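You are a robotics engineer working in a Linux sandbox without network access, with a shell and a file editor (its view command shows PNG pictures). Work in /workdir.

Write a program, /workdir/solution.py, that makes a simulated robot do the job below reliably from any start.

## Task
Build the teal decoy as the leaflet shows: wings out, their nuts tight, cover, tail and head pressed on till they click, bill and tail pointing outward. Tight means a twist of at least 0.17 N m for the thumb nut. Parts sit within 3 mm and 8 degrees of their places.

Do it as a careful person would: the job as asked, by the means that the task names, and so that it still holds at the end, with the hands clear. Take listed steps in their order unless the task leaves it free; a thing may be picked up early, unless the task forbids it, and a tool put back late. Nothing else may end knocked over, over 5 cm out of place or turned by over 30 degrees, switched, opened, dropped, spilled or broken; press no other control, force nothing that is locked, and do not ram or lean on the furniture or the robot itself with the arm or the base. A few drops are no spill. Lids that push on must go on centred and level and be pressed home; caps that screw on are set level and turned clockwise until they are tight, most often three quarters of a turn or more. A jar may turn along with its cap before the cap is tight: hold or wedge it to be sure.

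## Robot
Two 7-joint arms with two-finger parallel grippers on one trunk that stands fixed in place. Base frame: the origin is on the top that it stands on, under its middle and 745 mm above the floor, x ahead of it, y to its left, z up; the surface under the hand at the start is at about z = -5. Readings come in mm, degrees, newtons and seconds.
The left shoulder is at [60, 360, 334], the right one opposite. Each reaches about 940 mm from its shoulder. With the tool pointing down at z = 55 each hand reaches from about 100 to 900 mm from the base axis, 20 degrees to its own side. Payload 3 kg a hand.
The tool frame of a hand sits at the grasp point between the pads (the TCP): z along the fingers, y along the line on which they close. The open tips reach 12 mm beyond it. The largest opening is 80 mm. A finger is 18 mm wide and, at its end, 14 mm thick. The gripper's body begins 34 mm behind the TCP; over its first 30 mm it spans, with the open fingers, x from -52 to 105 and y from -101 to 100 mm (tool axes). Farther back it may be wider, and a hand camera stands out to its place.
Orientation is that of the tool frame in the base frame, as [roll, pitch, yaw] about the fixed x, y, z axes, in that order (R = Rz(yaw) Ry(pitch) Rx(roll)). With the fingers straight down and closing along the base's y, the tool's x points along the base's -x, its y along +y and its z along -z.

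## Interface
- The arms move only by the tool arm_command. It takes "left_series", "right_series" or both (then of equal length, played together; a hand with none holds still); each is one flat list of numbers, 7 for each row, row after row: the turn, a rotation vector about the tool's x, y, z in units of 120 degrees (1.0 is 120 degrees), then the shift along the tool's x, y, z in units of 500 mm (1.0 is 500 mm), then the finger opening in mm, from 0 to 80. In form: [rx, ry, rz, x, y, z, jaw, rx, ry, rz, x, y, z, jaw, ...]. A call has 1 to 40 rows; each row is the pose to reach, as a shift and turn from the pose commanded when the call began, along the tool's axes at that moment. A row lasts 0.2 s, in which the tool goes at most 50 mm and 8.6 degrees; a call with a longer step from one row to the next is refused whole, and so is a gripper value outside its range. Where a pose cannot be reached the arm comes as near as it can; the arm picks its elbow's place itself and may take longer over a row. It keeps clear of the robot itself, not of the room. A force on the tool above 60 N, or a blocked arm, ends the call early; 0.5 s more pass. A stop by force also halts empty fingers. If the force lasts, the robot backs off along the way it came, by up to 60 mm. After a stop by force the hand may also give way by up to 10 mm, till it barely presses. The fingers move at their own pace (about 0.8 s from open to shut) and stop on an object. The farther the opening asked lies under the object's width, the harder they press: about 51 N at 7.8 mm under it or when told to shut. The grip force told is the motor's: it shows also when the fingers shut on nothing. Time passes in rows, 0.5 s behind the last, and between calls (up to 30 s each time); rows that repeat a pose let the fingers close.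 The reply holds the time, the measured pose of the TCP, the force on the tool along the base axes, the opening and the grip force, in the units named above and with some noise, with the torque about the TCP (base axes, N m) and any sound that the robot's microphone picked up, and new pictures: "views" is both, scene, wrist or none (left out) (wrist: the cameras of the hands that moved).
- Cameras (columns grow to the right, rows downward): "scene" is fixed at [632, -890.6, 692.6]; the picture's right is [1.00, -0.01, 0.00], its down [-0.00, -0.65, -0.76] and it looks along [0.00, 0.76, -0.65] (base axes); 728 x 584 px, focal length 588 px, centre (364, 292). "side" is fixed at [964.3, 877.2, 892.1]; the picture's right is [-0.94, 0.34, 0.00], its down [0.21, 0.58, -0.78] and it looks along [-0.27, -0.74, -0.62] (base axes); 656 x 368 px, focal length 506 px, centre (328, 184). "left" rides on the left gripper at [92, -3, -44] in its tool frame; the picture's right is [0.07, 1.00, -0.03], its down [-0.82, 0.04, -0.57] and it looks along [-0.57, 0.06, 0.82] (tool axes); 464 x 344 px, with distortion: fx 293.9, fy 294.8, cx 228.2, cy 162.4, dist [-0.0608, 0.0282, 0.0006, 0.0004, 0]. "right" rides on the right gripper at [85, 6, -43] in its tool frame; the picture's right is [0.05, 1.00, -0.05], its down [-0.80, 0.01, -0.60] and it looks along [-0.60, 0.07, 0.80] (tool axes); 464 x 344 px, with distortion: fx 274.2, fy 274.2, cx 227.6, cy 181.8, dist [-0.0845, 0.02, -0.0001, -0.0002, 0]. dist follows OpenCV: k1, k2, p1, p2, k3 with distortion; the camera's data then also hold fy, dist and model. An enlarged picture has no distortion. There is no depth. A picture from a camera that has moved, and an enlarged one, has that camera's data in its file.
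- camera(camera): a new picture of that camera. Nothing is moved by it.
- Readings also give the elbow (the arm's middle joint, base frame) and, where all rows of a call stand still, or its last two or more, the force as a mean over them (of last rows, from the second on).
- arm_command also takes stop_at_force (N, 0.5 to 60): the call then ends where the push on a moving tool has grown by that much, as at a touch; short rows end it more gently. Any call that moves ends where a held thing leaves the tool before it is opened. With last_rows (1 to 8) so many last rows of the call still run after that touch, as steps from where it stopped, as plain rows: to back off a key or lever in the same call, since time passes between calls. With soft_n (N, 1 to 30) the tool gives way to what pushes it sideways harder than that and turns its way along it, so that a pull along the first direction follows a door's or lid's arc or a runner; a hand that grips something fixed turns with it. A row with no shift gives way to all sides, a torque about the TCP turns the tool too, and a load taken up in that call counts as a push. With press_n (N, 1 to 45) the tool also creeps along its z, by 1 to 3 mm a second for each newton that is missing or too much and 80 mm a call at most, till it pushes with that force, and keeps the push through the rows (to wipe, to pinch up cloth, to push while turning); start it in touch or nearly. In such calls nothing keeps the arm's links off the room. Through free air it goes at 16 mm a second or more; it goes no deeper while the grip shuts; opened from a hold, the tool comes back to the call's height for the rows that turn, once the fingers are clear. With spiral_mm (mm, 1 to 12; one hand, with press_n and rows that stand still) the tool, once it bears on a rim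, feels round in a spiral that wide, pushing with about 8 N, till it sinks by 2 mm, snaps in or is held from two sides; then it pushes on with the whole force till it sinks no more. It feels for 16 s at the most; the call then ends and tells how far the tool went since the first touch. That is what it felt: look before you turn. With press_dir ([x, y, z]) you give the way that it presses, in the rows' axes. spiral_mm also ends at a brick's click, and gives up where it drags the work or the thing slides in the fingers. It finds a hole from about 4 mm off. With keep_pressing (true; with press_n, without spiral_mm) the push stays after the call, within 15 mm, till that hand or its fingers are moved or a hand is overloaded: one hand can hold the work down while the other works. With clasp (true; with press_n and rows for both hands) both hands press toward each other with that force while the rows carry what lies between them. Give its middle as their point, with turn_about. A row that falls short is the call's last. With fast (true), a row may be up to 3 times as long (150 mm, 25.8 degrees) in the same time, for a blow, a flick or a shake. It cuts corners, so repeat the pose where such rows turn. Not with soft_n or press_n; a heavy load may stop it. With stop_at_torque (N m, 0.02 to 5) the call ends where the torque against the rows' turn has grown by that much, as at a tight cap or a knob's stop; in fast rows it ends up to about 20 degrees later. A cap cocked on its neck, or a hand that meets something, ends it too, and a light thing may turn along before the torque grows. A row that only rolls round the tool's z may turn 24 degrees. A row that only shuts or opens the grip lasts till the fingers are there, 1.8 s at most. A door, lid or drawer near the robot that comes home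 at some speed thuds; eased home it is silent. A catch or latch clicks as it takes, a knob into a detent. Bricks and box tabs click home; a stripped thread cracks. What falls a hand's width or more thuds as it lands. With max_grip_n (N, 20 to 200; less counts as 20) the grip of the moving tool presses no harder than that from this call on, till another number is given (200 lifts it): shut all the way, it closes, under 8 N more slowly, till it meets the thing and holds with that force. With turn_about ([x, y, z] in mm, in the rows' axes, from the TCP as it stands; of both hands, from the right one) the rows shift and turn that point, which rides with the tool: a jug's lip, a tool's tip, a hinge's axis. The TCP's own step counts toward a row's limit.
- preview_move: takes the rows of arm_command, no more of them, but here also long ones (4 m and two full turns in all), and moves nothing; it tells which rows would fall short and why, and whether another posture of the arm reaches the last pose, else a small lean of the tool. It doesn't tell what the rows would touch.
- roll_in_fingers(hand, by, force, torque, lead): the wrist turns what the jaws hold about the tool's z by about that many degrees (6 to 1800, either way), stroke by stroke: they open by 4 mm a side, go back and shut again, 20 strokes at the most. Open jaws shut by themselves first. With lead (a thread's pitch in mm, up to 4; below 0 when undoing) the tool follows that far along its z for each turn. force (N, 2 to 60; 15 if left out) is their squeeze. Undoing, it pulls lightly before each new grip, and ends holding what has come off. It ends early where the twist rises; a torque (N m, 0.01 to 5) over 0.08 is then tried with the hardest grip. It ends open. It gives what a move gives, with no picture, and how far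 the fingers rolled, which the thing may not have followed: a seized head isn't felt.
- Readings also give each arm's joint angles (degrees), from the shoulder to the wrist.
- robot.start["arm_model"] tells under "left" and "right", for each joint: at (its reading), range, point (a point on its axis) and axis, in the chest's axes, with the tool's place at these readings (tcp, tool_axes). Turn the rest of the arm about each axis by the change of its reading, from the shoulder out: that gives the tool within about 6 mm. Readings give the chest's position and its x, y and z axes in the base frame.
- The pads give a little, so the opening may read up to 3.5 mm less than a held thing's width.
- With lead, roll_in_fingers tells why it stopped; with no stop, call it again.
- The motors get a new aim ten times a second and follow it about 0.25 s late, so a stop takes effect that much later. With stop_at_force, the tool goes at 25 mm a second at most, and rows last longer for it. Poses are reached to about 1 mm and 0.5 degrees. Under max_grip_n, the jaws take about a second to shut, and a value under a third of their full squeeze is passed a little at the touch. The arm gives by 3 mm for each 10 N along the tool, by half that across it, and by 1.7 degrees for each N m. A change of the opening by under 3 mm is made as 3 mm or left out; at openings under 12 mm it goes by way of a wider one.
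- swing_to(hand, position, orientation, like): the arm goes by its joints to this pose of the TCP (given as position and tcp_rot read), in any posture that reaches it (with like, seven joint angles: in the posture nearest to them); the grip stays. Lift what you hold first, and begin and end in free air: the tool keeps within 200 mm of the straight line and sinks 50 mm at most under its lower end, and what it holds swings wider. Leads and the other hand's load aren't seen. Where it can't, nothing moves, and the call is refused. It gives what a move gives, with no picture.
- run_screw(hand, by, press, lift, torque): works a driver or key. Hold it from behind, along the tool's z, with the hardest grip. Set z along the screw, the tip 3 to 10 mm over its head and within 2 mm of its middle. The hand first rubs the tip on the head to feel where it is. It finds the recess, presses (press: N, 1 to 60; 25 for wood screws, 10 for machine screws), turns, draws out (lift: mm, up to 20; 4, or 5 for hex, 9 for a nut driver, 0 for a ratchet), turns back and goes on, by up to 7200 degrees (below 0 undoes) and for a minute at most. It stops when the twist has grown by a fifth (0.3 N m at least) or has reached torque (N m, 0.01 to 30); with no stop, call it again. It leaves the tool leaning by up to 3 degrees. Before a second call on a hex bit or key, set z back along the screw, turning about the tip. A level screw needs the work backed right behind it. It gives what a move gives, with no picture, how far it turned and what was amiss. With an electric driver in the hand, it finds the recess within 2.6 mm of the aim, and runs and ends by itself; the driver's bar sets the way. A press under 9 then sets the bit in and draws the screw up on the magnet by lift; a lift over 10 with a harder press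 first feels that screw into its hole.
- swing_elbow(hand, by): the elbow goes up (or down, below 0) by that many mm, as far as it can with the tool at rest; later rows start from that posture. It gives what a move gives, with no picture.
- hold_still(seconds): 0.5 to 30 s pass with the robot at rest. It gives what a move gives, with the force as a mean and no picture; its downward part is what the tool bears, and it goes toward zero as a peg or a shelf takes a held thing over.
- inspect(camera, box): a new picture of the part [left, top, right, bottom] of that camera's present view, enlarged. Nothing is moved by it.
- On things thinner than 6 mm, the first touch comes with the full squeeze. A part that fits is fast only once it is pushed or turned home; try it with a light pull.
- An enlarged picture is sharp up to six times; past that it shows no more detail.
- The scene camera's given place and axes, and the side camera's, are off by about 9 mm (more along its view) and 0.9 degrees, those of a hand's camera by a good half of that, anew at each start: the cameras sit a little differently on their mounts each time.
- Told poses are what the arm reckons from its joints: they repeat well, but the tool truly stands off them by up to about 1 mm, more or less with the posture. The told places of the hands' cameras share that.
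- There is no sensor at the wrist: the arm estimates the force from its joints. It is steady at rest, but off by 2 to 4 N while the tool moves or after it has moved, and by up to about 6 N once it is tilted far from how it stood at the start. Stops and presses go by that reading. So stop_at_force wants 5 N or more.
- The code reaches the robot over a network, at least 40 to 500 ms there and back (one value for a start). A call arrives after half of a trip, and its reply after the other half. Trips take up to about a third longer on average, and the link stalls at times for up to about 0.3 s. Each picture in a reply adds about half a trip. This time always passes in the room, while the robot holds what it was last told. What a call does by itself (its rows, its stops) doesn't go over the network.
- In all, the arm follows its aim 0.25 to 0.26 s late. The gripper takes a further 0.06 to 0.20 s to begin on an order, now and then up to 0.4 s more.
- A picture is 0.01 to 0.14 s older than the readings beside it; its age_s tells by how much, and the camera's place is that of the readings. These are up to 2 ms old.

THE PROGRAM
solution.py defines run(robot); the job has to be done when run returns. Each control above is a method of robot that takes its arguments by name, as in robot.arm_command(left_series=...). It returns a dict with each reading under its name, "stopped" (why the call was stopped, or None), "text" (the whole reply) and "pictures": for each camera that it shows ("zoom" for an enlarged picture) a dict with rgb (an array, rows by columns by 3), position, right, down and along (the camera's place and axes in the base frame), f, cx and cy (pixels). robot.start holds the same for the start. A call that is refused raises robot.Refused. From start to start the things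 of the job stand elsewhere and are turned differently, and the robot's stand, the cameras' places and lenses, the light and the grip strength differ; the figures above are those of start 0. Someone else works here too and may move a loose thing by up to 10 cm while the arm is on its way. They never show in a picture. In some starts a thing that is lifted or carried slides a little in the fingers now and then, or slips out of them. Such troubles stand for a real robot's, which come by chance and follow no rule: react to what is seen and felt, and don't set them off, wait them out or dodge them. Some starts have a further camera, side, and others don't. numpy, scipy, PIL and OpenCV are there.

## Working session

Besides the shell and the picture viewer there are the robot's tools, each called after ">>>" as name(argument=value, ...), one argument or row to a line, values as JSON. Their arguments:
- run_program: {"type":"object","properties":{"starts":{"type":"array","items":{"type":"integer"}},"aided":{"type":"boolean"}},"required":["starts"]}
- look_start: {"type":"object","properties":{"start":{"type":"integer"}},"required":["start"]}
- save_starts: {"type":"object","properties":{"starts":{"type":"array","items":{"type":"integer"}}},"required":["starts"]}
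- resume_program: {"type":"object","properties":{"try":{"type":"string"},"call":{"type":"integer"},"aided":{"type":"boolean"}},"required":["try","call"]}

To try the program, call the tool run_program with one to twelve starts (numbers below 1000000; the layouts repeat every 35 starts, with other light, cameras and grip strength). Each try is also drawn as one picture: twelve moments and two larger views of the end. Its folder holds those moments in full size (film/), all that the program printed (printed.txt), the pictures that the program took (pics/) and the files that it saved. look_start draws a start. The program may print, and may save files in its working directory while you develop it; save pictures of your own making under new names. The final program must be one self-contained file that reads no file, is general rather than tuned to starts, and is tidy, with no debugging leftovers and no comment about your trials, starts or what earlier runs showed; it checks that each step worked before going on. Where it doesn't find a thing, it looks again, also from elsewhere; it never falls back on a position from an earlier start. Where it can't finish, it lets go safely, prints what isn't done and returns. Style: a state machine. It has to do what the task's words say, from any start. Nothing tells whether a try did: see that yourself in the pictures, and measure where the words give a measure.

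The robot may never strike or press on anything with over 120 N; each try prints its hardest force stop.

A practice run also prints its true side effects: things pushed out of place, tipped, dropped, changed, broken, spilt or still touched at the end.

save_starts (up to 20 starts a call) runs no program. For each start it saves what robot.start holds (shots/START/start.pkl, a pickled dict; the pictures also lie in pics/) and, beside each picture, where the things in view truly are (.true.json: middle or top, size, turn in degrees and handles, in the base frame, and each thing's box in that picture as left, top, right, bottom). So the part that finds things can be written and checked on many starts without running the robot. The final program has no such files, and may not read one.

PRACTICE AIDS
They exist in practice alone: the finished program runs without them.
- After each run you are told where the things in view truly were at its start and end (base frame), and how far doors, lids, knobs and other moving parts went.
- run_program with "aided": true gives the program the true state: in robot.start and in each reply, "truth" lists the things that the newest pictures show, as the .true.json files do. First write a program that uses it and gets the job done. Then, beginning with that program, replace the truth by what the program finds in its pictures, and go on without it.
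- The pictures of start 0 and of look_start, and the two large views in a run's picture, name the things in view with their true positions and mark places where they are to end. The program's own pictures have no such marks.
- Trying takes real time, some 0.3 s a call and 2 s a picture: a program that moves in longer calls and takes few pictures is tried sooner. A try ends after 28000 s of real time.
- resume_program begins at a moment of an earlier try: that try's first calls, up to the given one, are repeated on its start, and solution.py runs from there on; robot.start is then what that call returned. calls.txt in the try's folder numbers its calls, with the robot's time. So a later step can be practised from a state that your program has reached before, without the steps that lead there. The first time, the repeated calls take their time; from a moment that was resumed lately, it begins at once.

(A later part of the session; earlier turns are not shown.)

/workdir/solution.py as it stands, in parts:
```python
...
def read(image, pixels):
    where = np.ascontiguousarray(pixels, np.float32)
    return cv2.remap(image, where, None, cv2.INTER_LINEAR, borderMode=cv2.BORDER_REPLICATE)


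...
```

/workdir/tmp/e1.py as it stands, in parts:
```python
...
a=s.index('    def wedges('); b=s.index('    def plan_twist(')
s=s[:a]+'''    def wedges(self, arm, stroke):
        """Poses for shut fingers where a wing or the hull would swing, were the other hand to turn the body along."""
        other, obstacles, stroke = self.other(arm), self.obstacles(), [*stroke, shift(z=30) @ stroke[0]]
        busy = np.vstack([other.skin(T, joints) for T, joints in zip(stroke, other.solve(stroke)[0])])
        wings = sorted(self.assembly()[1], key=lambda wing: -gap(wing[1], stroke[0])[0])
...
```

```bash
cd /workdir && sed -n 1720,2141p solution.py
```

```text
    def __init__(self, robot):
        self.rig = Rig(robot)
        self.bench = self.rig.bench
        self.mishaps = Trouble, robot.Refused, ValueError, cv2.error   # the last two: nothing to fit or plan with
        self.leaflet = carry(shift(345), leaflet_shape(90).skin(15))   # all that it may cover, until it is seen
        self.bench.fixtures = self.leaflet
        self.part, self.arm = None, None     # the part in work and the arm that puts it on
        self.holds, self.goal = [], None     # what is left of the plan, and the part's pose on the body
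        self.aside = False                   # whether the part only goes to a free spot for now
        self.cramped = None                  # the part that it is taken out of the way of
        self.height, self.rounds = 0.0, 0    # how far the part has still to go down, and the tries at that
        self.troubles = collections.Counter()
        self.fumbles = 0                     # troubles since the part was picked up or put on
        self.misses = 0                      # searches for it that have failed in a row
        self.not_there = collections.defaultdict(list)   # where each part was looked for in vain
        self.sites = [(360, 450), (360, -450)]           # points known to be on the table

    def run(self):
        state = State.SURVEY
        while state is not State.DONE:
            try:
                state = getattr(self, state.name.lower())()
            except self.mishaps as trouble:
                print('Trouble:', trouble)
                self.troubles[self.part] += 1
                self.fumbles += 1
                state = State.RECOVER if self.troubles[self.part] <= PATIENCE else State.GIVE_UP

    def survey(self):
        """Finds the body, calibrates the cameras and the kit's size on it, and finds everything else."""
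        rig, bench = self.rig, self.bench
        scan, bench.base = self.scan(), bare_body(1)
        bench.body = Chart(scan, 0).guesses(bench.hull, [Z], range(-20, 11, 6), 1 - footprint([]))[0]
        views, glances = showing(scan, carry(bench.body, circle(40)), 0.9), []
        deck = carry(bench.body, rectangle(-80, 80, -40, 40, 10))
        for arm in rig.arms[::-1]:
            rig.park(bench.other(arm))
            views += rig.circle(arm, bench.hull, bench.body @ shift(z=20), deck,
                                ((330, 15), (170, 35), (240, 50), (320, 40), (180, 45)))
            rig.travel(arm, arm.vantage((220, 0, 100), 500, -150 * SIDE[arm.name], 50))
            glances.append(rig.view(arm))
        ways = [bench.body @ turn(Z, a) for a in (0, 180)]
        guess = max(ways, key=lambda T: sum(fit(bench.hull, T, [v], spread(6, 6, 0.5, 2), 14)[1] for v in views))
        bench.body, merit, scale = calibrate(bench.hull, guess, views)
        if merit < 0.56 - 0.04 * self.troubles[None]:
            for arm in rig.arms:
                arm.mount[:] = np.eye(4)
            raise Trouble('the body is not found')
        bench.base, bench.parts, bench.table = bare_body(scale), kit(scale), bench.body[2, 3] - DECK * scale
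        guesses = [shift(290, y, bench.table) @ turn(Z, yaw) for y in range(-80, 81, 40) for yaw in (-10, 0, 10)]
        T, merit, _ = best(fit(leaflet_shape(), guess, glances, spread(30, 1, 1, 6), 30) for guess in guesses)
        if merit > 0.55:
            self.leaflet = carry(T, leaflet_shape(5).skin(10))
        self.sites.extend(carry(bench.body, FOOT)[:, :2])
        self.find_parts(scan)
        return State.CHOOSE

    def scan(self):
        """Views of the whole table, from other stations after each trouble."""
        aside = (0, 0, 15, -15, 30)[self.troubles[self.part] % 5]
        return [view for arm in self.rig.arms for view in self.rig.scan(arm, aside, self.misses > 1)]

    def find_parts(self, scan):
        """Finds the loose parts, the large ones first; the one in work may have fallen anywhere and any way up."""
        bench, chart = self.bench, Chart(scan, self.bench.table)
        loose = sorted(bench.waiting(), key=lambda p: (p is self.part, -p.shape.radius))
        for part in loose:
            part.pose = None
        for part in loose:
            things = bench.things()
            vain = around(self.not_there[part][-2:], 20)
            found = chart.find(part, part.ups, bench.levels, things, 1 - (footprint(things) | vain))
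            if found[1] < 0.55 and part is self.part:
                odd = chart.find(part, part.any_ups, bench.levels, things, 1 - (footprint(things[:1]) | vain))
                T, merit = chart.find(part, part.any_ups, [bench.body[2, 3] + 4], things, footprint(things[:1]) & ~vain)
                found = best([found, odd, (T, 0.8 * merit)])
            part.pose = found[0] if found[1] > 0.2 else None
        boards, bench.spots = chart.ground(bench.things(), self.sites)
        bench.fixtures = np.vstack([self.leaflet, boards])

    def choose(self):
        """Takes up the next part, or first one that the next wing would cover."""
        bench = self.bench
        waiting = bench.waiting()
        if not waiting:
            return State.REVIEW
        later = [part for part in waiting[1:] if 'wing' in waiting[0].name and self.troubles[part] < PATIENCE / 2]
        self.part = next(filter(bench.threatened, later), waiting[0])
        self.aside, self.cramped = False, None
        if self.part.pose is None:
            self.not_there.clear()
            self.misses += 1
            raise Trouble(f'the {self.part.name} is not found')
        return State.EXAMINE

    def examine(self):
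        """Looks at the part closely from two sides, or three, to learn just how it lies."""
        rig, bench, part = self.rig, self.bench, self.part
        middle, things = carry(part.pose, part.shape.middle), bench.things(part.shape)
        arm = rig.free_arm(middle)
        arm.jaw = 80
        looks = rig.circle(arm, part.shape, part.pose, carry(part.pose, part.shape.corners),
                           ((200, 35), (200, 45), (200, 25)))
        views = [next(looks), next(looks)]
        T, merit = fit_part(part, part.pose, views, things)
        if merit < 0.6:
            views.append(next(looks))
            chart = Chart(views, bench.table)
            guesses = chart.guesses(part.shape, part.any_ups, bench.levels, around([middle], 25), 20)
            T, merit = best(fit_part(part, guess, views, things) for guess in [T, *guesses])
        if merit < 0.5:
            self.not_there[part].append(middle)
            self.misses += 1
            raise Trouble(f'the {part.name} is not where it was')
        part.pose, self.not_there[part], self.misses = T, [], 0
        self.sites.append(middle[:2])
        return State.PLAN

    def plan(self):
        """Chooses the holds that bring the part to its place or, failing that, to a better spot."""
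        bench, part = self.bench, self.part
        pose = None if bench.holder(part) else part.pose
        due = part is bench.waiting()[0]
        direct = due and not self.aside and bench.plan(part, pose)
        detour = not direct and bench.plan_aside(part, pose, self.cramped)
        self.holds, self.aside = direct or detour or due and bench.plan(part, pose, handovers=2), bool(detour)
        if self.holds:
            return self.onward() if pose is None else State.PICK
        if pose is None:
            raise Trouble(f'there is no way to go on with the {part.name} in the hand')
        neighbour = not self.cramped and bench.in_the_way(part)
        if not neighbour:
            return State.DRAG
        self.part, self.cramped = neighbour, part
        return State.EXAMINE

    def drag(self):
        """Drags the decoy off a part that lies close to it, or that its wings may hide."""
        rig, bench, lost = self.rig, self.bench, self.misses > 0
        self.misses += lost
        drag = self.troubles[self.part] < PATIENCE and bench.plan_drag(None if lost else self.part)
        if not drag:
            return State.SEARCH if lost else State.SHOVE
        self.troubles[self.part] += 1
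        (_, arm, grasp, pose, room), end = drag
        rig.park(bench.other(arm))
        arm.jaw, arm.heard = grasp.width + 6 + min(room, 10), ''
        rig.travel(arm, pose @ grasp.pose @ shift(z=-STANDOFF))
        rig.take(arm, bench.handle()[0], grasp, pose)
        arm.part, in_hand = None, invert(arm.pose) @ bench.body
        arm.feel(shift(z=-0.5) @ end @ invert(in_hand), 12, step=5)
        T = arm.pose @ in_hand
        bench.move_body(shift(*T[:2, 3], end[2, 3]) @ turn(Z, heading(T[:, 0])))
        rig.let_go(arm)
        if 'pop' in arm.heard and not arm.clicked:
            self.part, self.arm, self.fumbles, self.rounds, bench.cover.fast = bench.cover, arm, 0, 0, False
        return State.RECOVER

    def shove(self):
        """Shoves a part that the hands cannot get round out into the open."""
        rig, part = self.rig, self.part
        shove = self.bench.plan_shove(part)
        self.troubles[part] += 1
        if not shove or self.troubles[part] > PATIENCE:
            raise Trouble(f'there is no way to handle the {part.name}')
        arm, above, behind, end = shove
        rig.make_room(arm, behind[:3, 3])
        arm.grip(0)
        rig.travel(arm, above)
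        if arm.feel(behind, 6) < 6:
            arm.feel(shift(z=1) @ end @ invert(behind) @ arm.pose, 6, step=4)
        arm.glide(frame(8 * unit((behind - end)[:3, 3]) + 10 * Z) @ arm.pose)
        return State.RECOVER

    def onward(self):
        """The state for the next hold of the plan, now that the present one is taken."""
        del self.holds[0]
        return State.HAND_OVER if len(self.holds) > 1 else State.SET_ASIDE if self.aside else State.ALIGN

    def pick(self):
        """Takes the part up, after a last look from just above it."""
        rig, bench, part, (_, arm, grasp, pose, room) = self.rig, self.bench, self.part, self.holds[0]
        grasp.cost += 1
        rig.make_room(arm, pose[:3, 3])
        arm.jaw = min(80, grasp.width + 6 + min(room, 10))
        rig.travel(arm, pose @ grasp.pose @ shift(z=-STANDOFF))
        view = rig.look(arm, carry(pose, part.shape.corners))
        T, merit, _ = fit(part.shape, pose, [view], spread(1.5, 0.3, 0.2, 1), 4, bench.things(part.shape))
        if merit < 0.45:
            raise Trouble(f'the {part.name} is not where it was')
        rig.take(arm, part, grasp, T)
        self.arm, self.fumbles = arm, 0
        lifts = (step for step in (30 * Z - 15 * arm.pose[:3, 2], 25 * Z) if bench.leeway(arm, step).min() > 1)
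        rig.lift(arm, frame(next(lifts, 10 * Z)) @ arm.pose)
        rig.draw_in(arm)
        return self.onward()

    def hand_over(self):
        """Passes the part to the other hand, which takes it from another side."""
        rig, part, (_, taker, grasp, pose, _) = self.rig, self.part, self.holds[0]
        giver = self.bench.holder(part)
        rig.park(taker)
        rig.travel(giver, pose @ giver.grasp.pose)
        taker.jaw = grasp.width + 10
        rig.travel(taker, pose @ grasp.pose @ shift(z=-70))
        T = rig.gauge(part)
        if room_between(giver.grasp, grasp) < 0.5:
            raise Trouble(f'the {part.name} has slid in the fingers')
        rig.take(taker, part, grasp, T)
        rig.let_go(giver, 70)
        rig.park(giver)
        return self.onward()

    def set_aside(self):
        """Puts the part down on a free spot."""
        rig, part, (_, arm, grasp, pose, _) = self.rig, self.part, self.holds[0]
        rig.make_room(arm, pose[:3, 3])
        target = pose @ grasp.pose
        rig.travel(arm, shift(z=30) @ target)
        if arm.feel(shift(z=-BOARD - 10) @ target, 6) < 2:
            arm.glide(shift(z=30) @ target)
            self.bench.spots[cdist(self.bench.spots[:, :2], [pose[:2, 3]])[:, 0] < 80, 3] = 0
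            raise Trouble(f'nothing bears the {part.name} there')
        part.pose = arm.pose @ invert(grasp.pose)
        rig.let_go(arm)
        self.troubles[part] += 1
        return State.CHOOSE if self.troubles[part] <= PATIENCE else State.GIVE_UP

    def align(self):
        """Holds the part just over its place, as both cameras see it."""
        rig, bench, part, (_, arm, grasp, pose, _) = self.rig, self.bench, self.part, self.holds[0]
        self.arm, self.goal = arm, invert(bench.body) @ pose
        rig.make_room(arm, pose[:3, 3], 300)
        hover = shift(z=part.depth + 28) @ pose
        rig.travel(arm, hover @ arm.grasp.pose)
        bench.other(arm).jaw, slant = 80, 65 - 10 * (self.fumbles % 3)
        unkeyed = part.name in ('tail', 'head')   # nothing but the eye sets their turn, and the click makes it final
        rig.gauge(part, [(330, slant), (330, 55)] if unkeyed else [(330, slant)])
        if max(gap(grasp.pose, arm.grasp.pose)) > 2 and not bench.seats(part, [(arm, arm.grasp)]):
            raise Trouble(f'the {part.name} has slid in the fingers')
        arm.glide(shift(z=part.depth + 24) @ bench.body @ self.goal @ arm.grasp.pose)
        return State.SEAT

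    def seated(self):
        """The tool's pose with the part home."""
        return self.bench.body @ self.goal @ self.arm.grasp.pose

    def seat(self):
        """Lowers the part into its pocket or onto its peg by feel, and pushes it on while it cannot turn."""
        rig, part, arm, target = self.rig, self.part, self.arm, self.seated()
        enough = 2 if part.fastening == 'rest' else part.depth - 1.8
        arm.heard, tare = '', arm.force
        self.height = rig.lower(arm, target, enough)
        if self.height >= enough:
            rig.lift(arm, shift(z=part.depth + 24 - self.height) @ arm.pose)
            raise Trouble(f'the {part.name} does not go into its place')
        if part.fastening == 'screw':
            rig.park(self.bench.other(arm))
        part.pose, part.mounted, self.fumbles, self.rounds = self.bench.body @ self.goal, True, 0, 0
        if part.fastening == 'screw':
            return State.SCREW
        if part.fastening == 'click':
            arm.part, centred = None, np.linalg.norm(carry(arm.grasp.pose, 7 * Z)[:2]) < 8
            arm.bear_down(target, tare, 18 if centred else 8)
            if centred and arm.pose[2, 3] < target[2, 3] + 6:
                arm.bear_down(target, tare, 46)
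        rig.let_go(arm)
        part.fast = part.fastening == 'rest' or arm.clicked
        return State.CHECK

    def press(self):
        """Presses on top of the part with the shut fingers until it clicks."""
        rig, part = self.rig, self.part
        skin = part.shape.skin(1.5)
        crown = skin[np.linalg.norm(skin[:, :2], axis=1) < 8, 2].max() * Z
        home = carry(self.bench.body @ self.goal, crown)
        above = shift(*carry(part.pose, crown)[:2], home[2] + 22)
        arm = self.arm = rig.free_arm(home)
        arm.jaw, arm.heard = 0, ''
        rig.travel(arm, *[above @ turn(Y, 180 - slant) @ turn(Z, roll) @ shift(z=-TIP)
                          for slant in (0, 8, 16) for roll in (0, 60, -60)])
        tare, target = arm.force, frame(home, arm.pose[:3, :3]) @ shift(z=-TIP)
        arm.feel(shift(z=-27) @ arm.pose)
        arm.bear_down(target, tare, 49)
        arm.glide(shift(z=STANDOFF) @ arm.pose)
        part.fast |= arm.clicked
        return State.CHECK

    def straddle(self):
        """Brings an open hand over the nut on its stud; gives the poses in which the other could wedge."""
        hold, wedges = self.bench.plan_twist(self.part)
        if not hold:
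            raise Trouble(f'the {self.part.name} is out of reach')
        self.arm, self.goal = hold.arm, self.part.goals[0]
        self.arm.grasp, self.arm.jaw = hold.grasp, hold.grasp.width + 12
        self.rig.park(self.bench.other(self.arm))
        self.rig.travel(self.arm, shift(z=30) @ self.seated())
        return wedges

    def screw(self):
        """Runs the nut down its stud with a light grip, to just short of where it could take the body along."""
        if not self.arm.part:
            self.straddle()
            self.arm.feel(shift(z=self.height) @ self.seated(), step=4)
        arm, turns = self.arm, self.height / PITCH
        arm.part = None
        for _ in range(8):
            rolled, snug = arm.roll(360 * float(np.clip(turns - 0.3, 0.1, 2)), 18, SNUG)
            turns -= rolled / 360
            if snug or turns < 0.5:
                break
            arm.glide(frame(self.seated()[:3, 3] + max(turns - 0.5, 0) * PITCH * Z, arm.pose[:3, :3]))
        wing = self.bench.parts[self.bench.parts.index(self.part) - 2]
        wing.pose = self.bench.body @ wing.goals[0]   # the nut draws it level
        arm.glide(shift(z=STANDOFF) @ arm.pose)
        arm.unwind()
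        return State.CHECK

    def twist(self, strokes, squeeze, torque):
        """Turns the nut by short strokes from one start; tells whether the twist has reached the torque."""
        for stroke in strokes:
            self.arm.feel(self.seated(), step=4)
            if self.arm.roll(stroke, squeeze, torque)[1]:
                return True
        return False

    def tighten(self):
        """Turns the nut snug and then, with the full grip, well past tight, while the other hand wedges the decoy."""
        wedges = self.straddle()
        arm, other, part = self.arm, self.bench.other(self.arm), self.part
        other.grip(0)
        wedging = next(filter(None, (self.bench.route(other, T @ shift(z=-30)) for T in wedges)), None)
        if wedging:
            other.sweep(wedging)
        wedged = (wedging and max(gap(other.pose, wedging[-1])) < 4
                  and other.feel(wedging[-1] @ shift(z=30), 6, step=4) < 5)
        strokes, excess = ([STROKE] * 3, 0.12) if wedged else ([STROKE / 3], 0.05)
        self.twist([STROKE] * (16 // self.rounds), 18, SNUG)
        part.fast = self.twist(strokes, 60, TIGHT + excess / self.rounds)
        if wedging:
            other.glide(other.pose @ shift(z=-30))
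            self.rig.park(other)
        arm.glide(shift(z=STANDOFF) @ arm.pose)
        return State.CHECK

    def check(self):
        """Makes sure by eye that the part sits in its place, and has it pressed or turned on until it is fast."""
        part = self.part
        seen = self.rig.sight_mounted(self.arm, part, 40 - 12 * (self.fumbles % 3))
        on_body = invert(self.bench.body) @ part.pose
        self.goal = min(part.goals, key=lambda goal: gap(goal, on_body)[1])
        self.height, angle = gap(self.goal, on_body)
        cocked = part.fastening == 'click' and not self.rounds and lean(on_body[:3, 2]) > 2
        if seen and self.height < 2.5 and angle < 8 and not cocked and (part.fast or self.rounds == ROUNDS):
            return State.CHOOSE
        amiss = part.fastening == 'rest' or self.height > part.depth + 2 or angle > 20
        if not seen or amiss and not self.fumbles:
            part.mounted = self.fumbles < 2
            raise Trouble(f'the {part.name} is not seen in its place')
        askew = part.fastening == 'click' and abs(heading(on_body[:, 0] @ self.goal)) > 5
        if amiss or askew and not part.fast and self.troubles[part] < PATIENCE / 2:
            self.troubles[part] += 1
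            part.mounted = False
            return State.PLAN
        self.rounds += 1
        if self.rounds > ROUNDS:
            return State.GIVE_UP
        return State.PRESS if part.fastening == 'click' else State.SCREW if self.height > 1.5 else State.TIGHTEN

    def review(self):
        """Takes the hands away from the finished decoy."""
        for arm in self.rig.arms:
            self.rig.park(arm)
        doubts = [part.name for part in self.bench.parts if not part.fast]
        print('In place, but not found to be fast: ' + ', '.join(doubts) if doubts else 'The decoy is built.')
        return State.DONE

    def recover(self):
        """After any trouble: finds the body anew, and goes on with the part if it is still in a hand."""
        rig, bench = self.rig, self.bench
        if not self.part:
            return State.SURVEY
        for arm in rig.arms:
            arm.confirm_hold()
            if not arm.part and arm.width > arm.jaw + 3:
                arm.grip(arm.width + 10)
        arm = rig.free_arm(bench.body[:3, 3])
        rig.park(arm)
        arm.jaw = 80
        shape, stations = bench.assembly()[0], ((400, 15), (400, 30), (400, 30))
        views = list(rig.circle(arm, shape, bench.body, carry(bench.body, circle(200)), stations))
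        guesses = [bench.body] + Chart(views, bench.table).guesses(shape, [Z], [bench.table], 1 - footprint([]), 3)
        fits = [fit(shape, T @ turn(Z, a), views, spread(4, 0.5, 0.05, 2), 8, count=500)
                for T in guesses for a in (0, 180)]
        T, merit, _ = best(fits)
        if merit < 0.43 - 0.04 * self.troubles[self.part]:
            raise Trouble('the body is not found')
        bench.move_body(T)
        if not bench.holder(self.part):
            return State.CHECK if self.part.mounted else State.DRAG if self.misses == 3 else State.SEARCH
        self.aside = self.aside or self.fumbles > 2
        return State.PLAN

    def search(self):
        """Looks the table over again."""
        self.find_parts(self.scan())
        return State.CHOOSE

    def give_up(self):
        """Puts down what is held, takes the hands away and tells what is left to do."""
        print('Not done:', ', '.join(p.name for p in self.bench.parts or kit(1) if p is self.part or not p.mounted))
        for step, arm in itertools.product((self.rig.put_down, self.rig.park), self.rig.arms):
            try:
                step(arm)
            except self.mishaps as trouble:
                print('Trouble:', trouble)
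        return State.DONE


def run(robot):
    Job(robot).run()
```

```bash
cd /workdir && cat > tmp/unused.py <<'EOF'
import ast, collections, re
src = open('solution.py').read()
tree = ast.parse(src)
uses = collections.Counter()
for n in ast.walk(tree):
    if isinstance(n, ast.Name) and isinstance(n.ctx, ast.Load): uses[n.id] += 1
    if isinstance(n, ast.Attribute) and isinstance(n.ctx, ast.Load): uses[n.attr] += 1
for n in ast.walk(tree):
    if isinstance(n, (ast.FunctionDef, ast.ClassDef)) and not uses[n.name] and not n.name.startswith('__') and not uses[n.name.upper()]:
        print('unused def', n.name, n.lineno)
    if isinstance(n, ast.Attribute) and isinstance(n.ctx, ast.Store) and not uses[n.attr]:
        print('unused attr', n.attr, n.lineno)
    if isinstance(n, ast.FunctionDef):
        loads = {m.id for m in ast.walk(n) if isinstance(m, ast.Name) and isinstance(m.ctx, ast.Load)}
        stores = {m.id for m in ast.walk(n) if isinstance(m, ast.Name) and isinstance(m.ctx, ast.Store)} | {a.arg for a in n.args.args}
        for s in stores - loads - {'_', 'self'}:
            print('unused local', n.name, s)
for n in tree.body:
    if isinstance(n, ast.Assign):
        for m in ast.walk(n):
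            if isinstance(m, ast.Name) and isinstance(m.ctx, ast.Store) and not uses[m.id]:
                print('unused global', m.id)
EOF
python3 tmp/unused.py; python3 -c "import solution; print('ok')"; md5sum solution.py; cp solution.py tmp/final_041.py
```

```text
ok
01620a5d83b8eb11d47b55a36948c440  solution.py
```

>>> run_program(
  starts=[254,255,256,257,258,259,260,261],
)

```text
start 254: the program ran to its end; ended at 1828 s after 577 calls; force stops 0; side effects: none; picture: runs/041_start254/film.png
truly, at the start (base frame, mm): teal decoy body middle [446.0, 45.0, 47.0], turned -179.0 degrees; decoy battery pack middle [598.0, 245.0, 39.0], turned -12.0 degrees; wing motor middle [598.0, 433.0, 33.0], turned 96.0 degrees; remote receiver middle [580.0, 383.0, 28.0], turned -50.0 degrees; decoy wing middle [537.0, -337.0, 16.0], turned -104.0 degrees; decoy wing middle [501.0, -196.0, 15.0], turned -106.0 degrees; back cover middle [533.0, 309.0, 22.0], turned 120.0 degrees; thumb nut middle [681.0, -229.0, 18.0], turned 48.0 degrees; thumb nut middle [681.0, -372.0, 18.0], turned 92.0 degrees; decoy tail middle [435.0, 410.0, 26.0], turned -17.0 degrees; decoy head middle [478.0, 220.0, 18.0], turned -95.0 degrees; wing board middle [553.0, -292.0, 8.0], turned 88.0 degrees; orange parts board middle [528.0, 336.0, 4.0], turned 87.0 degrees
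truly, at the end (base frame, mm): teal decoy body middle [444.0, 43.0, 47.0], turned 175.0 degrees; decoy battery pack middle [472.0, 40.0, 52.0], turned -5.0 degrees; wing motor middle [436.0, 43.0, 58.0], turned 175.0 degrees; remote receiver middle [406.0, 46.0, 63.0], turned 175.0 degrees; decoy wing middle [433.0, -73.0, 77.0], turned 174.0 degrees; decoy wing middle [455.0, 159.0, 77.0], turned 174.0 degrees; back cover middle [443.0, 43.0, 75.0], turned -5.0 degrees; thumb nut middle [456.0, 86.0, 91.0], turned 129.0 degrees; thumb nut middle [448.0, -1.0, 91.0], turned 158.0 degrees; decoy tail middle [332.0, 53.0, 78.0], turned 175.0 degrees; decoy head middle [548.0, 34.0, 95.0], turned 175.0 degrees; orange t-shirt middle [488.0, 698.0, 26.0], its own corners (two of the hem, then the upper outer ends) [[538.0, 572.0, 0.0], [500.0, 797.0, 0.0], [395.0, 689.0, 2.0], [448.0, 619.0, -1.0]], the middle of its top edge [409.0, 720.0, 11.0], 18% lying open; orange parts board middle [528.0, 336.0, 4.0], turned 87.0 degrees; wing board middle [553.0, -292.0, 8.0], turned 88.0 degrees
Trouble: the right nut is not where it was
Trouble: the right nut slipped out of the right hand
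The decoy is built.

start 255: the program ran to its end; ended at 1414 s after 415 calls; force stops 0; side effects: none; picture: runs/041_start255/film.png
truly, at the start (base frame, mm): teal decoy body middle [634.0, 115.0, 42.0], turned -125.0 degrees; decoy battery pack middle [682.0, 332.0, 34.0], turned 34.0 degrees; wing motor middle [750.0, 401.0, 8.0], turned 164.0 degrees; remote receiver middle [705.0, 480.0, 12.0], turned -3.0 degrees; decoy wing middle [599.0, -333.0, 6.0], turned -173.0 degrees; decoy wing middle [572.0, -145.0, 12.0], turned 123.0 degrees; back cover middle [576.0, 334.0, 17.0], turned -153.0 degrees; thumb nut middle [695.0, -285.0, 14.0], turned -149.0 degrees; thumb nut middle [697.0, -125.0, 14.0], turned 28.0 degrees; decoy tail middle [475.0, 434.0, 21.0], turned 39.0 degrees; decoy head middle [470.0, 290.0, 24.0], turned 37.0 degrees; orange parts board middle [559.0, 364.0, 0.0], turned 91.0 degrees; wing board middle [598.0, -214.0, 4.0], turned 98.0 degrees; decoy leaflet middle [201.0, -17.0, 127.0], turned 105.0 degrees
truly, at the end (base frame, mm): teal decoy body middle [631.0, 111.0, 42.0], turned -132.0 degrees; decoy battery pack middle [649.0, 131.0, 47.0], turned -132.0 degrees; wing motor middle [625.0, 105.0, 53.0], turned -132.0 degrees; remote receiver middle [606.0, 84.0, 57.0], turned -132.0 degrees; decoy wing middle [714.0, 35.0, 72.0], turned -133.0 degrees; decoy wing middle [546.0, 187.0, 72.0], turned -132.0 degrees; back cover middle [630.0, 111.0, 69.0], turned 48.0 degrees; thumb nut middle [604.0, 146.0, 85.0], turned 177.0 degrees; thumb nut middle [667.0, 89.0, 85.0], turned -28.0 degrees; decoy tail middle [558.0, 30.0, 72.0], turned -132.0 degrees; decoy head middle [698.0, 187.0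, 88.0], turned -132.0 degrees; orange t-shirt middle [502.0, 745.0, 22.0], its own corners (two of the hem, then the upper outer ends) [[556.0, 620.0, -4.0], [512.0, 844.0, -4.0], [410.0, 733.0, -1.0], [464.0, 665.0, -4.0]], the middle of its top edge [422.0, 764.0, 8.0], 18% lying open; orange parts board middle [559.0, 364.0, 0.0], turned 91.0 degrees
The decoy is built.

start 256: the program ran to its end; ended at 1539 s after 465 calls; force stops 0; side effects: none; picture: runs/041_start256/film.png
truly, at the start (base frame, mm): teal decoy body middle [570.0, -62.0, 42.0], turned 177.0 degrees; decoy battery pack middle [617.0, 322.0, 34.0], turned 125.0 degrees; wing motor middle [688.0, 338.0, 28.0], turned -66.0 degrees; remote receiver middle [687.0, 256.0, 23.0], turned -179.0 degrees; decoy wing middle [450.0, -345.0, 13.0], turned 97.0 degrees; decoy wing middle [495.0, -224.0, 13.0], turned 88.0 degrees; back cover middle [566.0, 287.0, 18.0], turned -78.0 degrees; thumb nut middle [654.0, -258.0, 14.0], turned 85.0 degrees; thumb nut middle [642.0, -365.0, 14.0], turned 119.0 degrees; decoy tail middle [449.0, 351.0, 21.0], turned -87.0 degrees; decoy head middle [500.0, 263.0, 24.0], turned 83.0 degrees; wing board middle [525.0, -271.0, 4.0], turned 89.0 degrees; orange parts board middle [561.0, 299.0, 1.0], turned 89.0 degrees
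truly, at the end (base frame, mm): teal decoy body middle [576.0, -69.0, 42.0], turned 169.0 degrees; decoy battery pack middle [602.0, -73.0, 47.0], turned 169.0 degrees; wing motor middle [568.0, -67.0, 53.0], turned 169.0 degrees; remote receiver middle [540.0, -61.0, 57.0], turned 169.0 degrees; decoy wing middle [553.0, -179.0, 71.0], turned 168.0 degrees; decoy wing middle [597.0, 42.0, 71.0], turned 169.0 degrees; back cover middle [575.0, -68.0, 69.0], turned -11.0 degrees; thumb nut middle [591.0, -28.0, 85.0], turned 114.0 degrees; thumb nut middle [575.0, -112.0, 85.0], turned -153.0 degrees; decoy tail middle [470.0, -48.0, 72.0], turned 169.0 degrees; decoy head middle [675.0, -87.0, 89.0], turned 169.0 degrees; orange t-shirt middle [532.0, 692.0, 22.0], its own corners (two of the hem, then the upper outer ends) [[573.0, 563.0, -3.0], [551.0, 790.0, -4.0], [439.0, 689.0, -1.0], [486.0, 616.0, -4.0]], the middle of its top edge [455.0, 719.0, 8.0], 18% lying open; orange parts board middle [561.0, 299.0, 1.0], turned 89.0 degrees; wing board middle [525.0, -271.0, 4.0], turned 89.0 degrees
truly, parts that move: brown card box left front ear turns from 90 (shut) to 0 (open) degrees: -0 at the start, -0 to -0 on the way, -0 at the end
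Trouble: the body is not where it was
The decoy is built.

start 257: the program ran to its end; ended at 1651 s after 502 calls; force stops 0; side effects: none; picture: runs/041_start257/film.png
truly, at the start (base frame, mm): teal decoy body middle [590.0, 81.0, 49.0], turned 96.0 degrees; decoy battery pack middle [639.0, 303.0, 40.0], turned 65.0 degrees; wing motor middle [547.0, 444.0, 35.0], turned -153.0 degrees; remote receiver middle [689.0, 391.0, 18.0], turned 167.0 degrees; decoy wing middle [619.0, -297.0, 13.0], turned -161.0 degrees; decoy wing middle [563.0, -135.0, 18.0], turned -87.0 degrees; back cover middle [558.0, 342.0, 24.0], turned -42.0 degrees; thumb nut middle [723.0, -159.0, 18.0], turned -100.0 degrees; thumb nut middle [739.0, -326.0, 7.0], turned 67.0 degrees; decoy tail middle [443.0, 397.0, 27.0], turned 155.0 degrees; decoy head middle [475.0, 315.0, 44.0], turned 89.0 degrees; wing board middle [607.0, -206.0, 8.0], turned 98.0 degrees; orange parts board middle [548.0, 365.0, 6.0], turned 99.0 degrees
truly, at the end (base frame, mm): teal decoy body middle [588.0, 75.0, 49.0], turned 89.0 degrees; decoy battery pack middle [588.0, 48.0, 54.0], turned 89.0 degrees; wing motor middle [589.0, 85.0, 60.0], turned 89.0 degrees; remote receiver middle [589.0, 113.0, 65.0], turned 89.0 degrees; decoy wing middle [471.0, 78.0, 80.0], turned 88.0 degrees; decoy wing middle [706.0, 73.0, 80.0], turned 88.0 degrees; back cover middle [588.0, 76.0, 77.0], turned 89.0 degrees; thumb nut middle [632.0, 67.0, 94.0], turned -98.0 degrees; thumb nut middle [544.0, 68.0, 94.0], turned -96.0 degrees; decoy tail middle [590.0, 188.0, 80.0], turned 89.0 degrees; decoy head middle [587.0, -30.0, 97.0], turned 90.0 degrees; orange t-shirt middle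 [456.0, 717.0, 27.0], its own corners (two of the hem, then the upper outer ends) [[519.0, 596.0, 2.0], [460.0, 816.0, 1.0], [366.0, 699.0, 4.0], [424.0, 634.0, 1.0]], the middle of its top edge [376.0, 731.0, 13.0], 18% lying open; orange parts board middle [548.0, 365.0, 6.0], turned 99.0 degrees
truly, parts that move: brown card box front wall turns from 90 (shut) to 0 (open) degrees: -0 at the start, -0 to -0 on the way, -0 at the end
Trouble: the right nut is not where it was
Trouble: the right nut is not seen in its place
The decoy is built.

start 258: the program ran to its end; ended at 1483 s after 434 calls; force stops 0; side effects: none; picture: runs/041_start258/film.png
truly, at the start (base frame, mm): teal decoy body middle [490.0, -19.0, 41.0], turned 77.0 degrees; decoy battery pack middle [672.0, 186.0, 33.0], turned -102.0 degrees; wing motor middle [726.0, 259.0, 27.0], turned -51.0 degrees; remote receiver middle [655.0, 331.0, 22.0], turned -105.0 degrees; decoy wing middle [517.0, -321.0, 9.0], turned -88.0 degrees; decoy wing middle [683.0, -208.0, 4.0], turned 160.0 degrees; back cover middle [589.0, 249.0, 17.0], turned 108.0 degrees; thumb nut middle [628.0, -347.0, 11.0], turned 21.0 degrees; thumb nut middle [636.0, -458.0, 0.0], turned 152.0 degrees; decoy tail middle [514.0, 322.0, 20.0], turned -105.0 degrees; decoy head middle [473.0, 233.0, 23.0], turned 18.0 degrees; orange parts board middle [599.0, 260.0, -1.0], turned 90.0 degrees; wing board middle [542.0, -302.0, 1.0], turned 81.0 degrees
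truly, at the end (base frame, mm): teal decoy body middle [487.0, -20.0, 41.0], turned 75.0 degrees; decoy battery pack middle [480.0, -46.0, 46.0], turned -104.0 degrees; wing motor middle [488.0, -12.0, 52.0], turned -105.0 degrees; remote receiver middle [496.0, 16.0, 56.0], turned -105.0 degrees; decoy wing middle [376.0, 10.0, 71.0], turned 75.0 degrees; decoy wing middle [597.0, -50.0, 71.0], turned 75.0 degrees; back cover middle [487.0, -19.0, 68.0], turned 75.0 degrees; thumb nut middle [443.0, -16.0, 85.0], turned 155.0 degrees; thumb nut middle [526.0, -38.0, 85.0], turned 176.0 degrees; decoy tail middle [515.0, 86.0, 72.0], turned 76.0 degrees; decoy head middle [460.0, -120.0, 88.0], turned 76.0 degrees; orange t-shirt middle [561.0, 636.0, 21.0], its own corners (two of the hem, then the upper outer ends) [[600.0, 507.0, -5.0], [582.0, 734.0, -6.0], [468.0, 635.0, -3.0], [514.0, 561.0, -6.0]], the middle of its top edge [484.0, 665.0, 6.0], 18% lying open; wing board middle [542.0, -302.0, 1.0], turned 81.0 degrees; orange parts board middle [599.0, 260.0, -1.0], turned 90.0 degrees
The decoy is built.

start 259: the program ran to its end; ended at 1630 s after 498 calls; force stops 0; side effects: none; picture: runs/041_start259/film.png
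truly, at the start (base frame, mm): teal decoy body middle [493.0, 81.0, 41.0], turned -106.0 degrees; decoy battery pack middle [625.0, 495.0, 33.0], turned -122.0 degrees; wing motor middle [670.0, 287.0, 15.0], turned -27.0 degrees; remote receiver middle [713.0, 471.0, -1.0], turned -71.0 degrees; decoy wing middle [508.0, -136.0, 13.0], turned -88.0 degrees; decoy wing middle [711.0, -61.0, -3.0], turned -179.0 degrees; back cover middle [555.0, 392.0, 17.0], turned -74.0 degrees; thumb nut middle [702.0, -279.0, 0.0], turned -35.0 degrees; thumb nut middle [662.0, -161.0, 13.0], turned 162.0 degrees; decoy tail middle [427.0, 443.0, 20.0], turned 159.0 degrees; decoy head middle [486.0, 331.0, 24.0], turned 86.0 degrees; orange parts board middle [545.0, 403.0, -1.0], turned 100.0 degrees; wing board middle [569.0, -173.0, 2.0], turned 107.0 degrees
truly, at the end (base frame, mm): teal decoy body middle [492.0, 78.0, 41.0], turned -108.0 degrees; decoy battery pack middle [501.0, 103.0, 45.0], turned 72.0 degrees; wing motor middle [490.0, 70.0, 51.0], turned -108.0 degrees; remote receiver middle [481.0, 42.0, 56.0], turned -108.0 degrees; decoy wing middle [601.0, 42.0, 70.0], turned -109.0 degrees; decoy wing middle [383.0, 115.0, 70.0], turned -109.0 degrees; back cover middle [492.0, 77.0, 68.0], turned 72.0 degrees; thumb nut middle [453.0, 99.0, 84.0], turned 53.0 degrees; thumb nut middle [536.0, 72.0, 84.0], turned -153.0 degrees; decoy tail middle [457.0, -27.0, 71.0], turned -110.0 degrees; decoy head middle [524.0, 176.0, 88.0], turned -108.0 degrees; orange parts board middle [545.0, 403.0, -1.0], turned 100.0 degrees; orange t-shirt middle [476.0, 764.0, 20.0], its own corners (two of the hem, then the upper outer ends) [[532.0, 641.0, -6.0], [484.0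, 864.0, -6.0], [384.0, 751.0, -4.0], [439.0, 684.0, -6.0]], the middle of its top edge [396.0, 782.0, 5.0], 18% lying open
Trouble: the motor is not where it was
The decoy is built.

start 260: the program ran to its end; ended at 1831 s after 499 calls; force stops 0; side effects: none; picture: runs/041_start260/film.png
truly, at the start (base frame, mm): teal decoy body middle [574.0, 42.0, 44.0], turned 159.0 degrees; decoy battery pack middle [673.0, 291.0, 37.0], turned -23.0 degrees; wing motor middle [725.0, 370.0, 19.0], turned -22.0 degrees; remote receiver middle [733.0, 439.0, 15.0], turned -23.0 degrees; decoy wing middle [496.0, -220.0, 18.0], turned 74.0 degrees; decoy wing middle [562.0, -126.0, 18.0], turned -106.0 degrees; back cover middle [582.0, 346.0, 22.0], turned 114.0 degrees; thumb nut middle [680.0, -189.0, 18.0], turned 87.0 degrees; thumb nut middle [648.0, -297.0, 18.0], turned -4.0 degrees; decoy tail middle [453.0, 355.0, 25.0], turned 68.0 degrees; decoy head middle [477.0, 263.0, 28.0], turned -19.0 degrees; wing board middle [566.0, -195.0, 8.0], turned 60.0 degrees; orange parts board middle [558.0, 343.0, 4.0], turned 107.0 degrees; decoy leaflet middle [175.0, 11.0, 131.0], turned 85.0 degrees
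truly, at the end (base frame, mm): teal decoy body middle [576.0, 40.0, 44.0], turned 154.0 degrees; decoy battery pack middle [599.0, 29.0, 49.0], turned -26.0 degrees; wing motor middle [568.0, 44.0, 54.0], turned -26.0 degrees; remote receiver middle [544.0, 56.0, 59.0], turned -26.0 degrees; decoy wing middle [527.0, -58.0, 73.0], turned 153.0 degrees; decoy wing middle [624.0, 140.0, 73.0], turned 154.0 degrees; back cover middle [575.0, 41.0, 70.0], turned 154.0 degrees; thumb nut middle [565.0, 0.0, 86.0], turned -7.0 degrees; thumb nut middle [601.0, 75.0, 86.0], turned -38.0 degrees; decoy tail middle [481.0, 87.0, 74.0], turned 154.0 degrees; decoy head middle [665.0, -3.0, 89.0], turned 154.0 degrees; orange t-shirt middle [541.0, 733.0, 25.0], its own corners (two of the hem, then the upper outer ends) [[586.0, 605.0, 0.0], [557.0, 831.0, -1.0], [448.0, 728.0, 2.0], [497.0, 656.0, -1.0]], the middle of its top edge [463.0, 758.0, 11.0], 18% lying open; orange parts board middle [558.0, 343.0, 4.0], turned 107.0 degrees
Trouble: the motor is not where it was
The decoy is built.

start 261: the program ran to its end; ended at 1675 s after 427 calls; force stops 0; side effects: none; picture: runs/041_start261/film.png
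truly, at the start (base frame, mm): teal decoy body middle [556.0, 58.0, 40.0], turned 8.0 degrees; decoy battery pack middle [662.0, 472.0, 32.0], turned -117.0 degrees; wing motor middle [662.0, 363.0, 26.0], turned 34.0 degrees; remote receiver middle [585.0, 415.0, 21.0], turned 53.0 degrees; decoy wing middle [528.0, -315.0, 6.0], turned 124.0 degrees; decoy wing middle [497.0, -162.0, 11.0], turned 97.0 degrees; back cover middle [499.0, 225.0, 3.0], turned -163.0 degrees; thumb nut middle [684.0, -140.0, -2.0], turned -142.0 degrees; thumb nut middle [646.0, -299.0, 11.0], turned -171.0 degrees; decoy tail middle [488.0, 438.0, 19.0], turned -38.0 degrees; decoy head middle [462.0, 349.0, 21.0], turned 98.0 degrees; wing board middle [542.0, -212.0, 0.0], turned 94.0 degrees; orange parts board middle [568.0, 387.0, -3.0], turned 85.0 degrees; decoy leaflet middle [192.0, 40.0, 123.0], turned 87.0 degrees
truly, at the end (base frame, mm): teal decoy body middle [554.0, 59.0, 40.0], turned 8.0 degrees; decoy battery pack middle [527.0, 54.0, 45.0], turned 8.0 degrees; wing motor middle [562.0, 60.0, 51.0], turned 8.0 degrees; remote receiver middle [592.0, 64.0, 56.0], turned -172.0 degrees; decoy wing middle [538.0, 175.0, 71.0], turned 7.0 degrees; decoy wing middle [570.0, -58.0, 71.0], turned 8.0 degrees; back cover middle [555.0, 59.0, 68.0], turned -171.0 degrees; thumb nut middle [553.0, 14.0, 85.0], turned 136.0 degrees; thumb nut middle [540.0, 101.0, 85.0], turned -119.0 degrees; decoy tail middle [666.0, 75.0, 71.0], turned 8.0 degrees; decoy head middle [449.0, 43.0, 88.0], turned 8.0 degrees; orange parts board middle [569.0, 388.0, -3.0], turned 85.0 degrees; orange t-shirt middle [494.0, 754.0, 18.0], its own corners (two of the hem, then the upper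 outer ends) [[548.0, 629.0, -8.0], [503.0, 853.0, -8.0], [402.0, 742.0, -6.0], [456.0, 674.0, -8.0]], the middle of its top edge [414.0, 773.0, 4.0], 18% lying open
truly, parts that move: brown card box inner wall turns from 90 (shut) to 0 (open) degrees: -0 at the start, -0 to -0 on the way, -0 at the end; brown card box left front ear turns from 90 (shut) to 0 (open) degrees: -0 at the start, -0 to -0 on the way, -0 at the end
The decoy is built.
```

```bash
cd /workdir && ls runs/041_start257 && grep -n "roll_in\|click\|snap\|pop\|crack\|thud" runs/041_start257/calls.txt | cut -c1-260 | head -70
```

```text
calls.txt
film
film.png
pics
printed.txt
solution.py
323:323 854.4 s roll_in_fingers
325:325 913.8 s roll_in_fingers
327:327 948.0 s roll_in_fingers
342:342 1005.8 s roll_in_fingers
344:344 1014.2 s roll_in_fingers
346:346 1023.0 s roll_in_fingers
348:348 1031.4 s roll_in_fingers
350:350 1040.1 s roll_in_fingers
352:352 1056.6 s roll_in_fingers
354:354 1072.1 s roll_in_fingers
356:356 1082.4 s roll_in_fingers
358:358 1098.0 s roll_in_fingers
399:399 1279.4 s roll_in_fingers
401:401 1338.5 s roll_in_fingers
403:403 1373.0 s roll_in_fingers
415:415 1408.0 s roll_in_fingers
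417:417 1416.8 s roll_in_fingers
419:419 1424.9 s roll_in_fingers
421:421 1434.0 s roll_in_fingers
423:423 1442.4 s roll_in_fingers
425:425 1451.2 s roll_in_fingers
427:427 1466.5 s roll_in_fingers
429:429 1481.2 s roll_in_fingers
```

View /workdir/runs/041_start257/film.png

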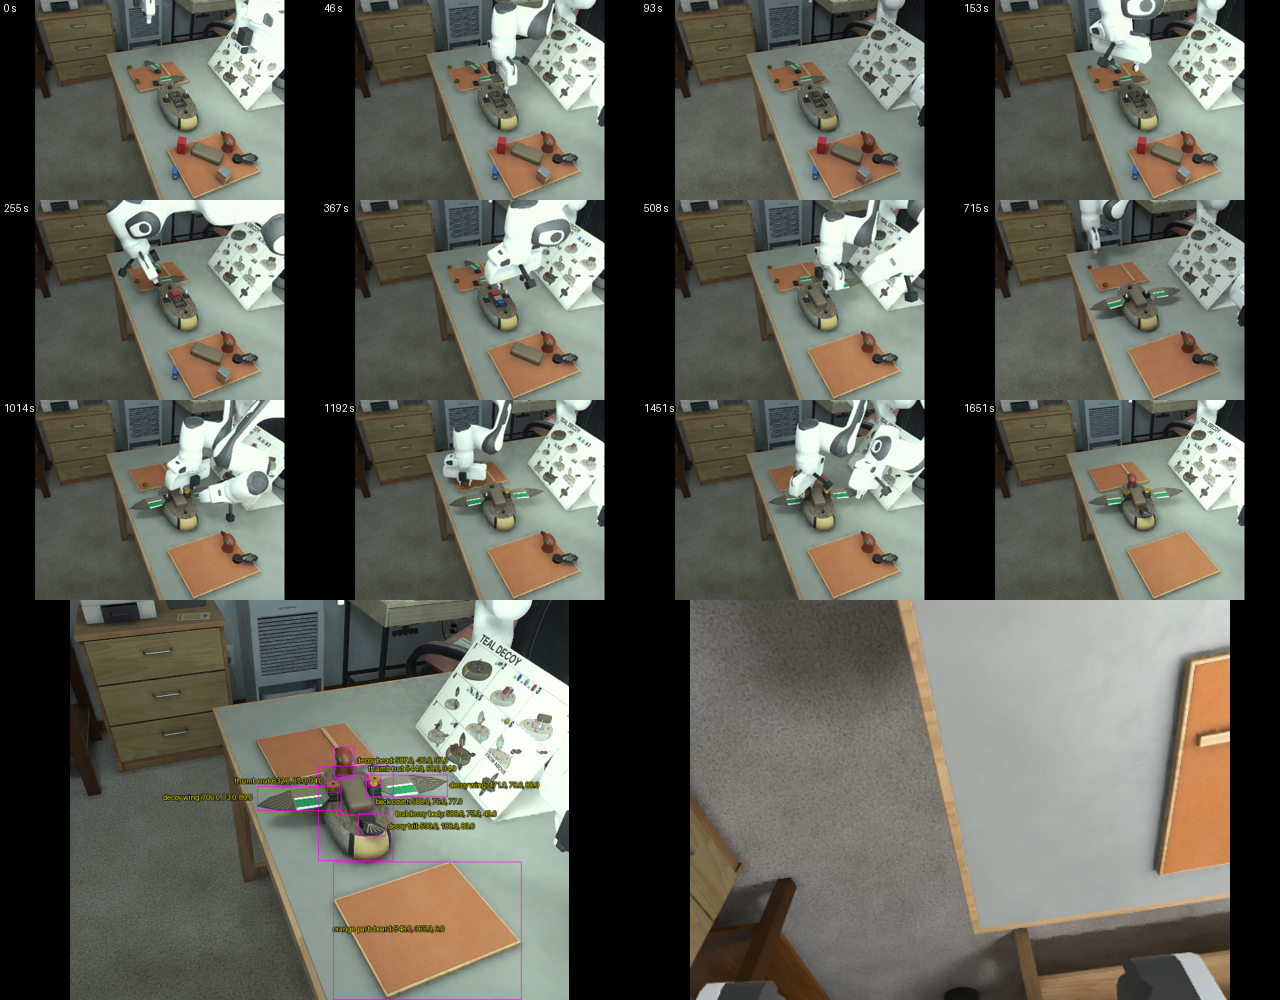

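```bash
cd /workdir && ls -l --time-style=full-iso tmp/final_041.py runs/041_start254/ runs/041_start261/ | cut -c1-140; ls -lt --time-style=full-iso runs/041_start254/pics | sed -n '2p;$p'; md5sum solution.py; df -h . | tail -1
```

```text
-rw-r--r-- 1 agent agent 114901 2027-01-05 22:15:25.502182249 +0000 tmp/final_041.py

runs/041_start254/:
total 1648
-rw-r--r-- 1 agent agent   13222 1970-01-01 00:00:00.000000000 +0000 calls.txt
drwxr-xr-x 2 agent agent    4096 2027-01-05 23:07:24.321178891 +0000 film
-rw-r--r-- 1 agent agent 1525900 1970-01-01 00:00:00.000000000 +0000 film.png
drwxr-xr-x 2 agent agent   16384 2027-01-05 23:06:37.983056145 +0000 pics
-rw-r--r-- 1 agent agent     116 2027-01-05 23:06:43.121177386 +0000 printed.txt
-rw-r--r-- 1 agent agent  114901 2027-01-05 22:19:25.487240085 +0000 solution.py

runs/041_start261/:
total 1756
-rw-r--r-- 1 agent agent    9819 1970-01-01 00:00:00.000000000 +0000 calls.txt
drwxr-xr-x 2 agent agent    4096 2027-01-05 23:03:27.221170226 +0000 film
-rw-r--r-- 1 agent agent 1642712 1970-01-01 00:00:00.000000000 +0000 film.png
drwxr-xr-x 2 agent agent   12288 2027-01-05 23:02:38.892958356 +0000 pics
-rw-r--r-- 1 agent agent      20 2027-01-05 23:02:44.513168665 +0000 printed.txt
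-rw-r--r-- 1 agent agent  114901 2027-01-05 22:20:10.501184062 +0000 solution.py
-rw-r--r-- 1 agent agent    272 1970-01-01 00:00:00.000000000 +0000 000_left.json
-rw-r--r-- 1 agent agent 223710 1970-01-01 00:00:00.000000000 +0000 635_zoom.png
01620a5d83b8eb11d47b55a36948c440  solution.py
/dev/vda        252G   12G   70G  15% /
```

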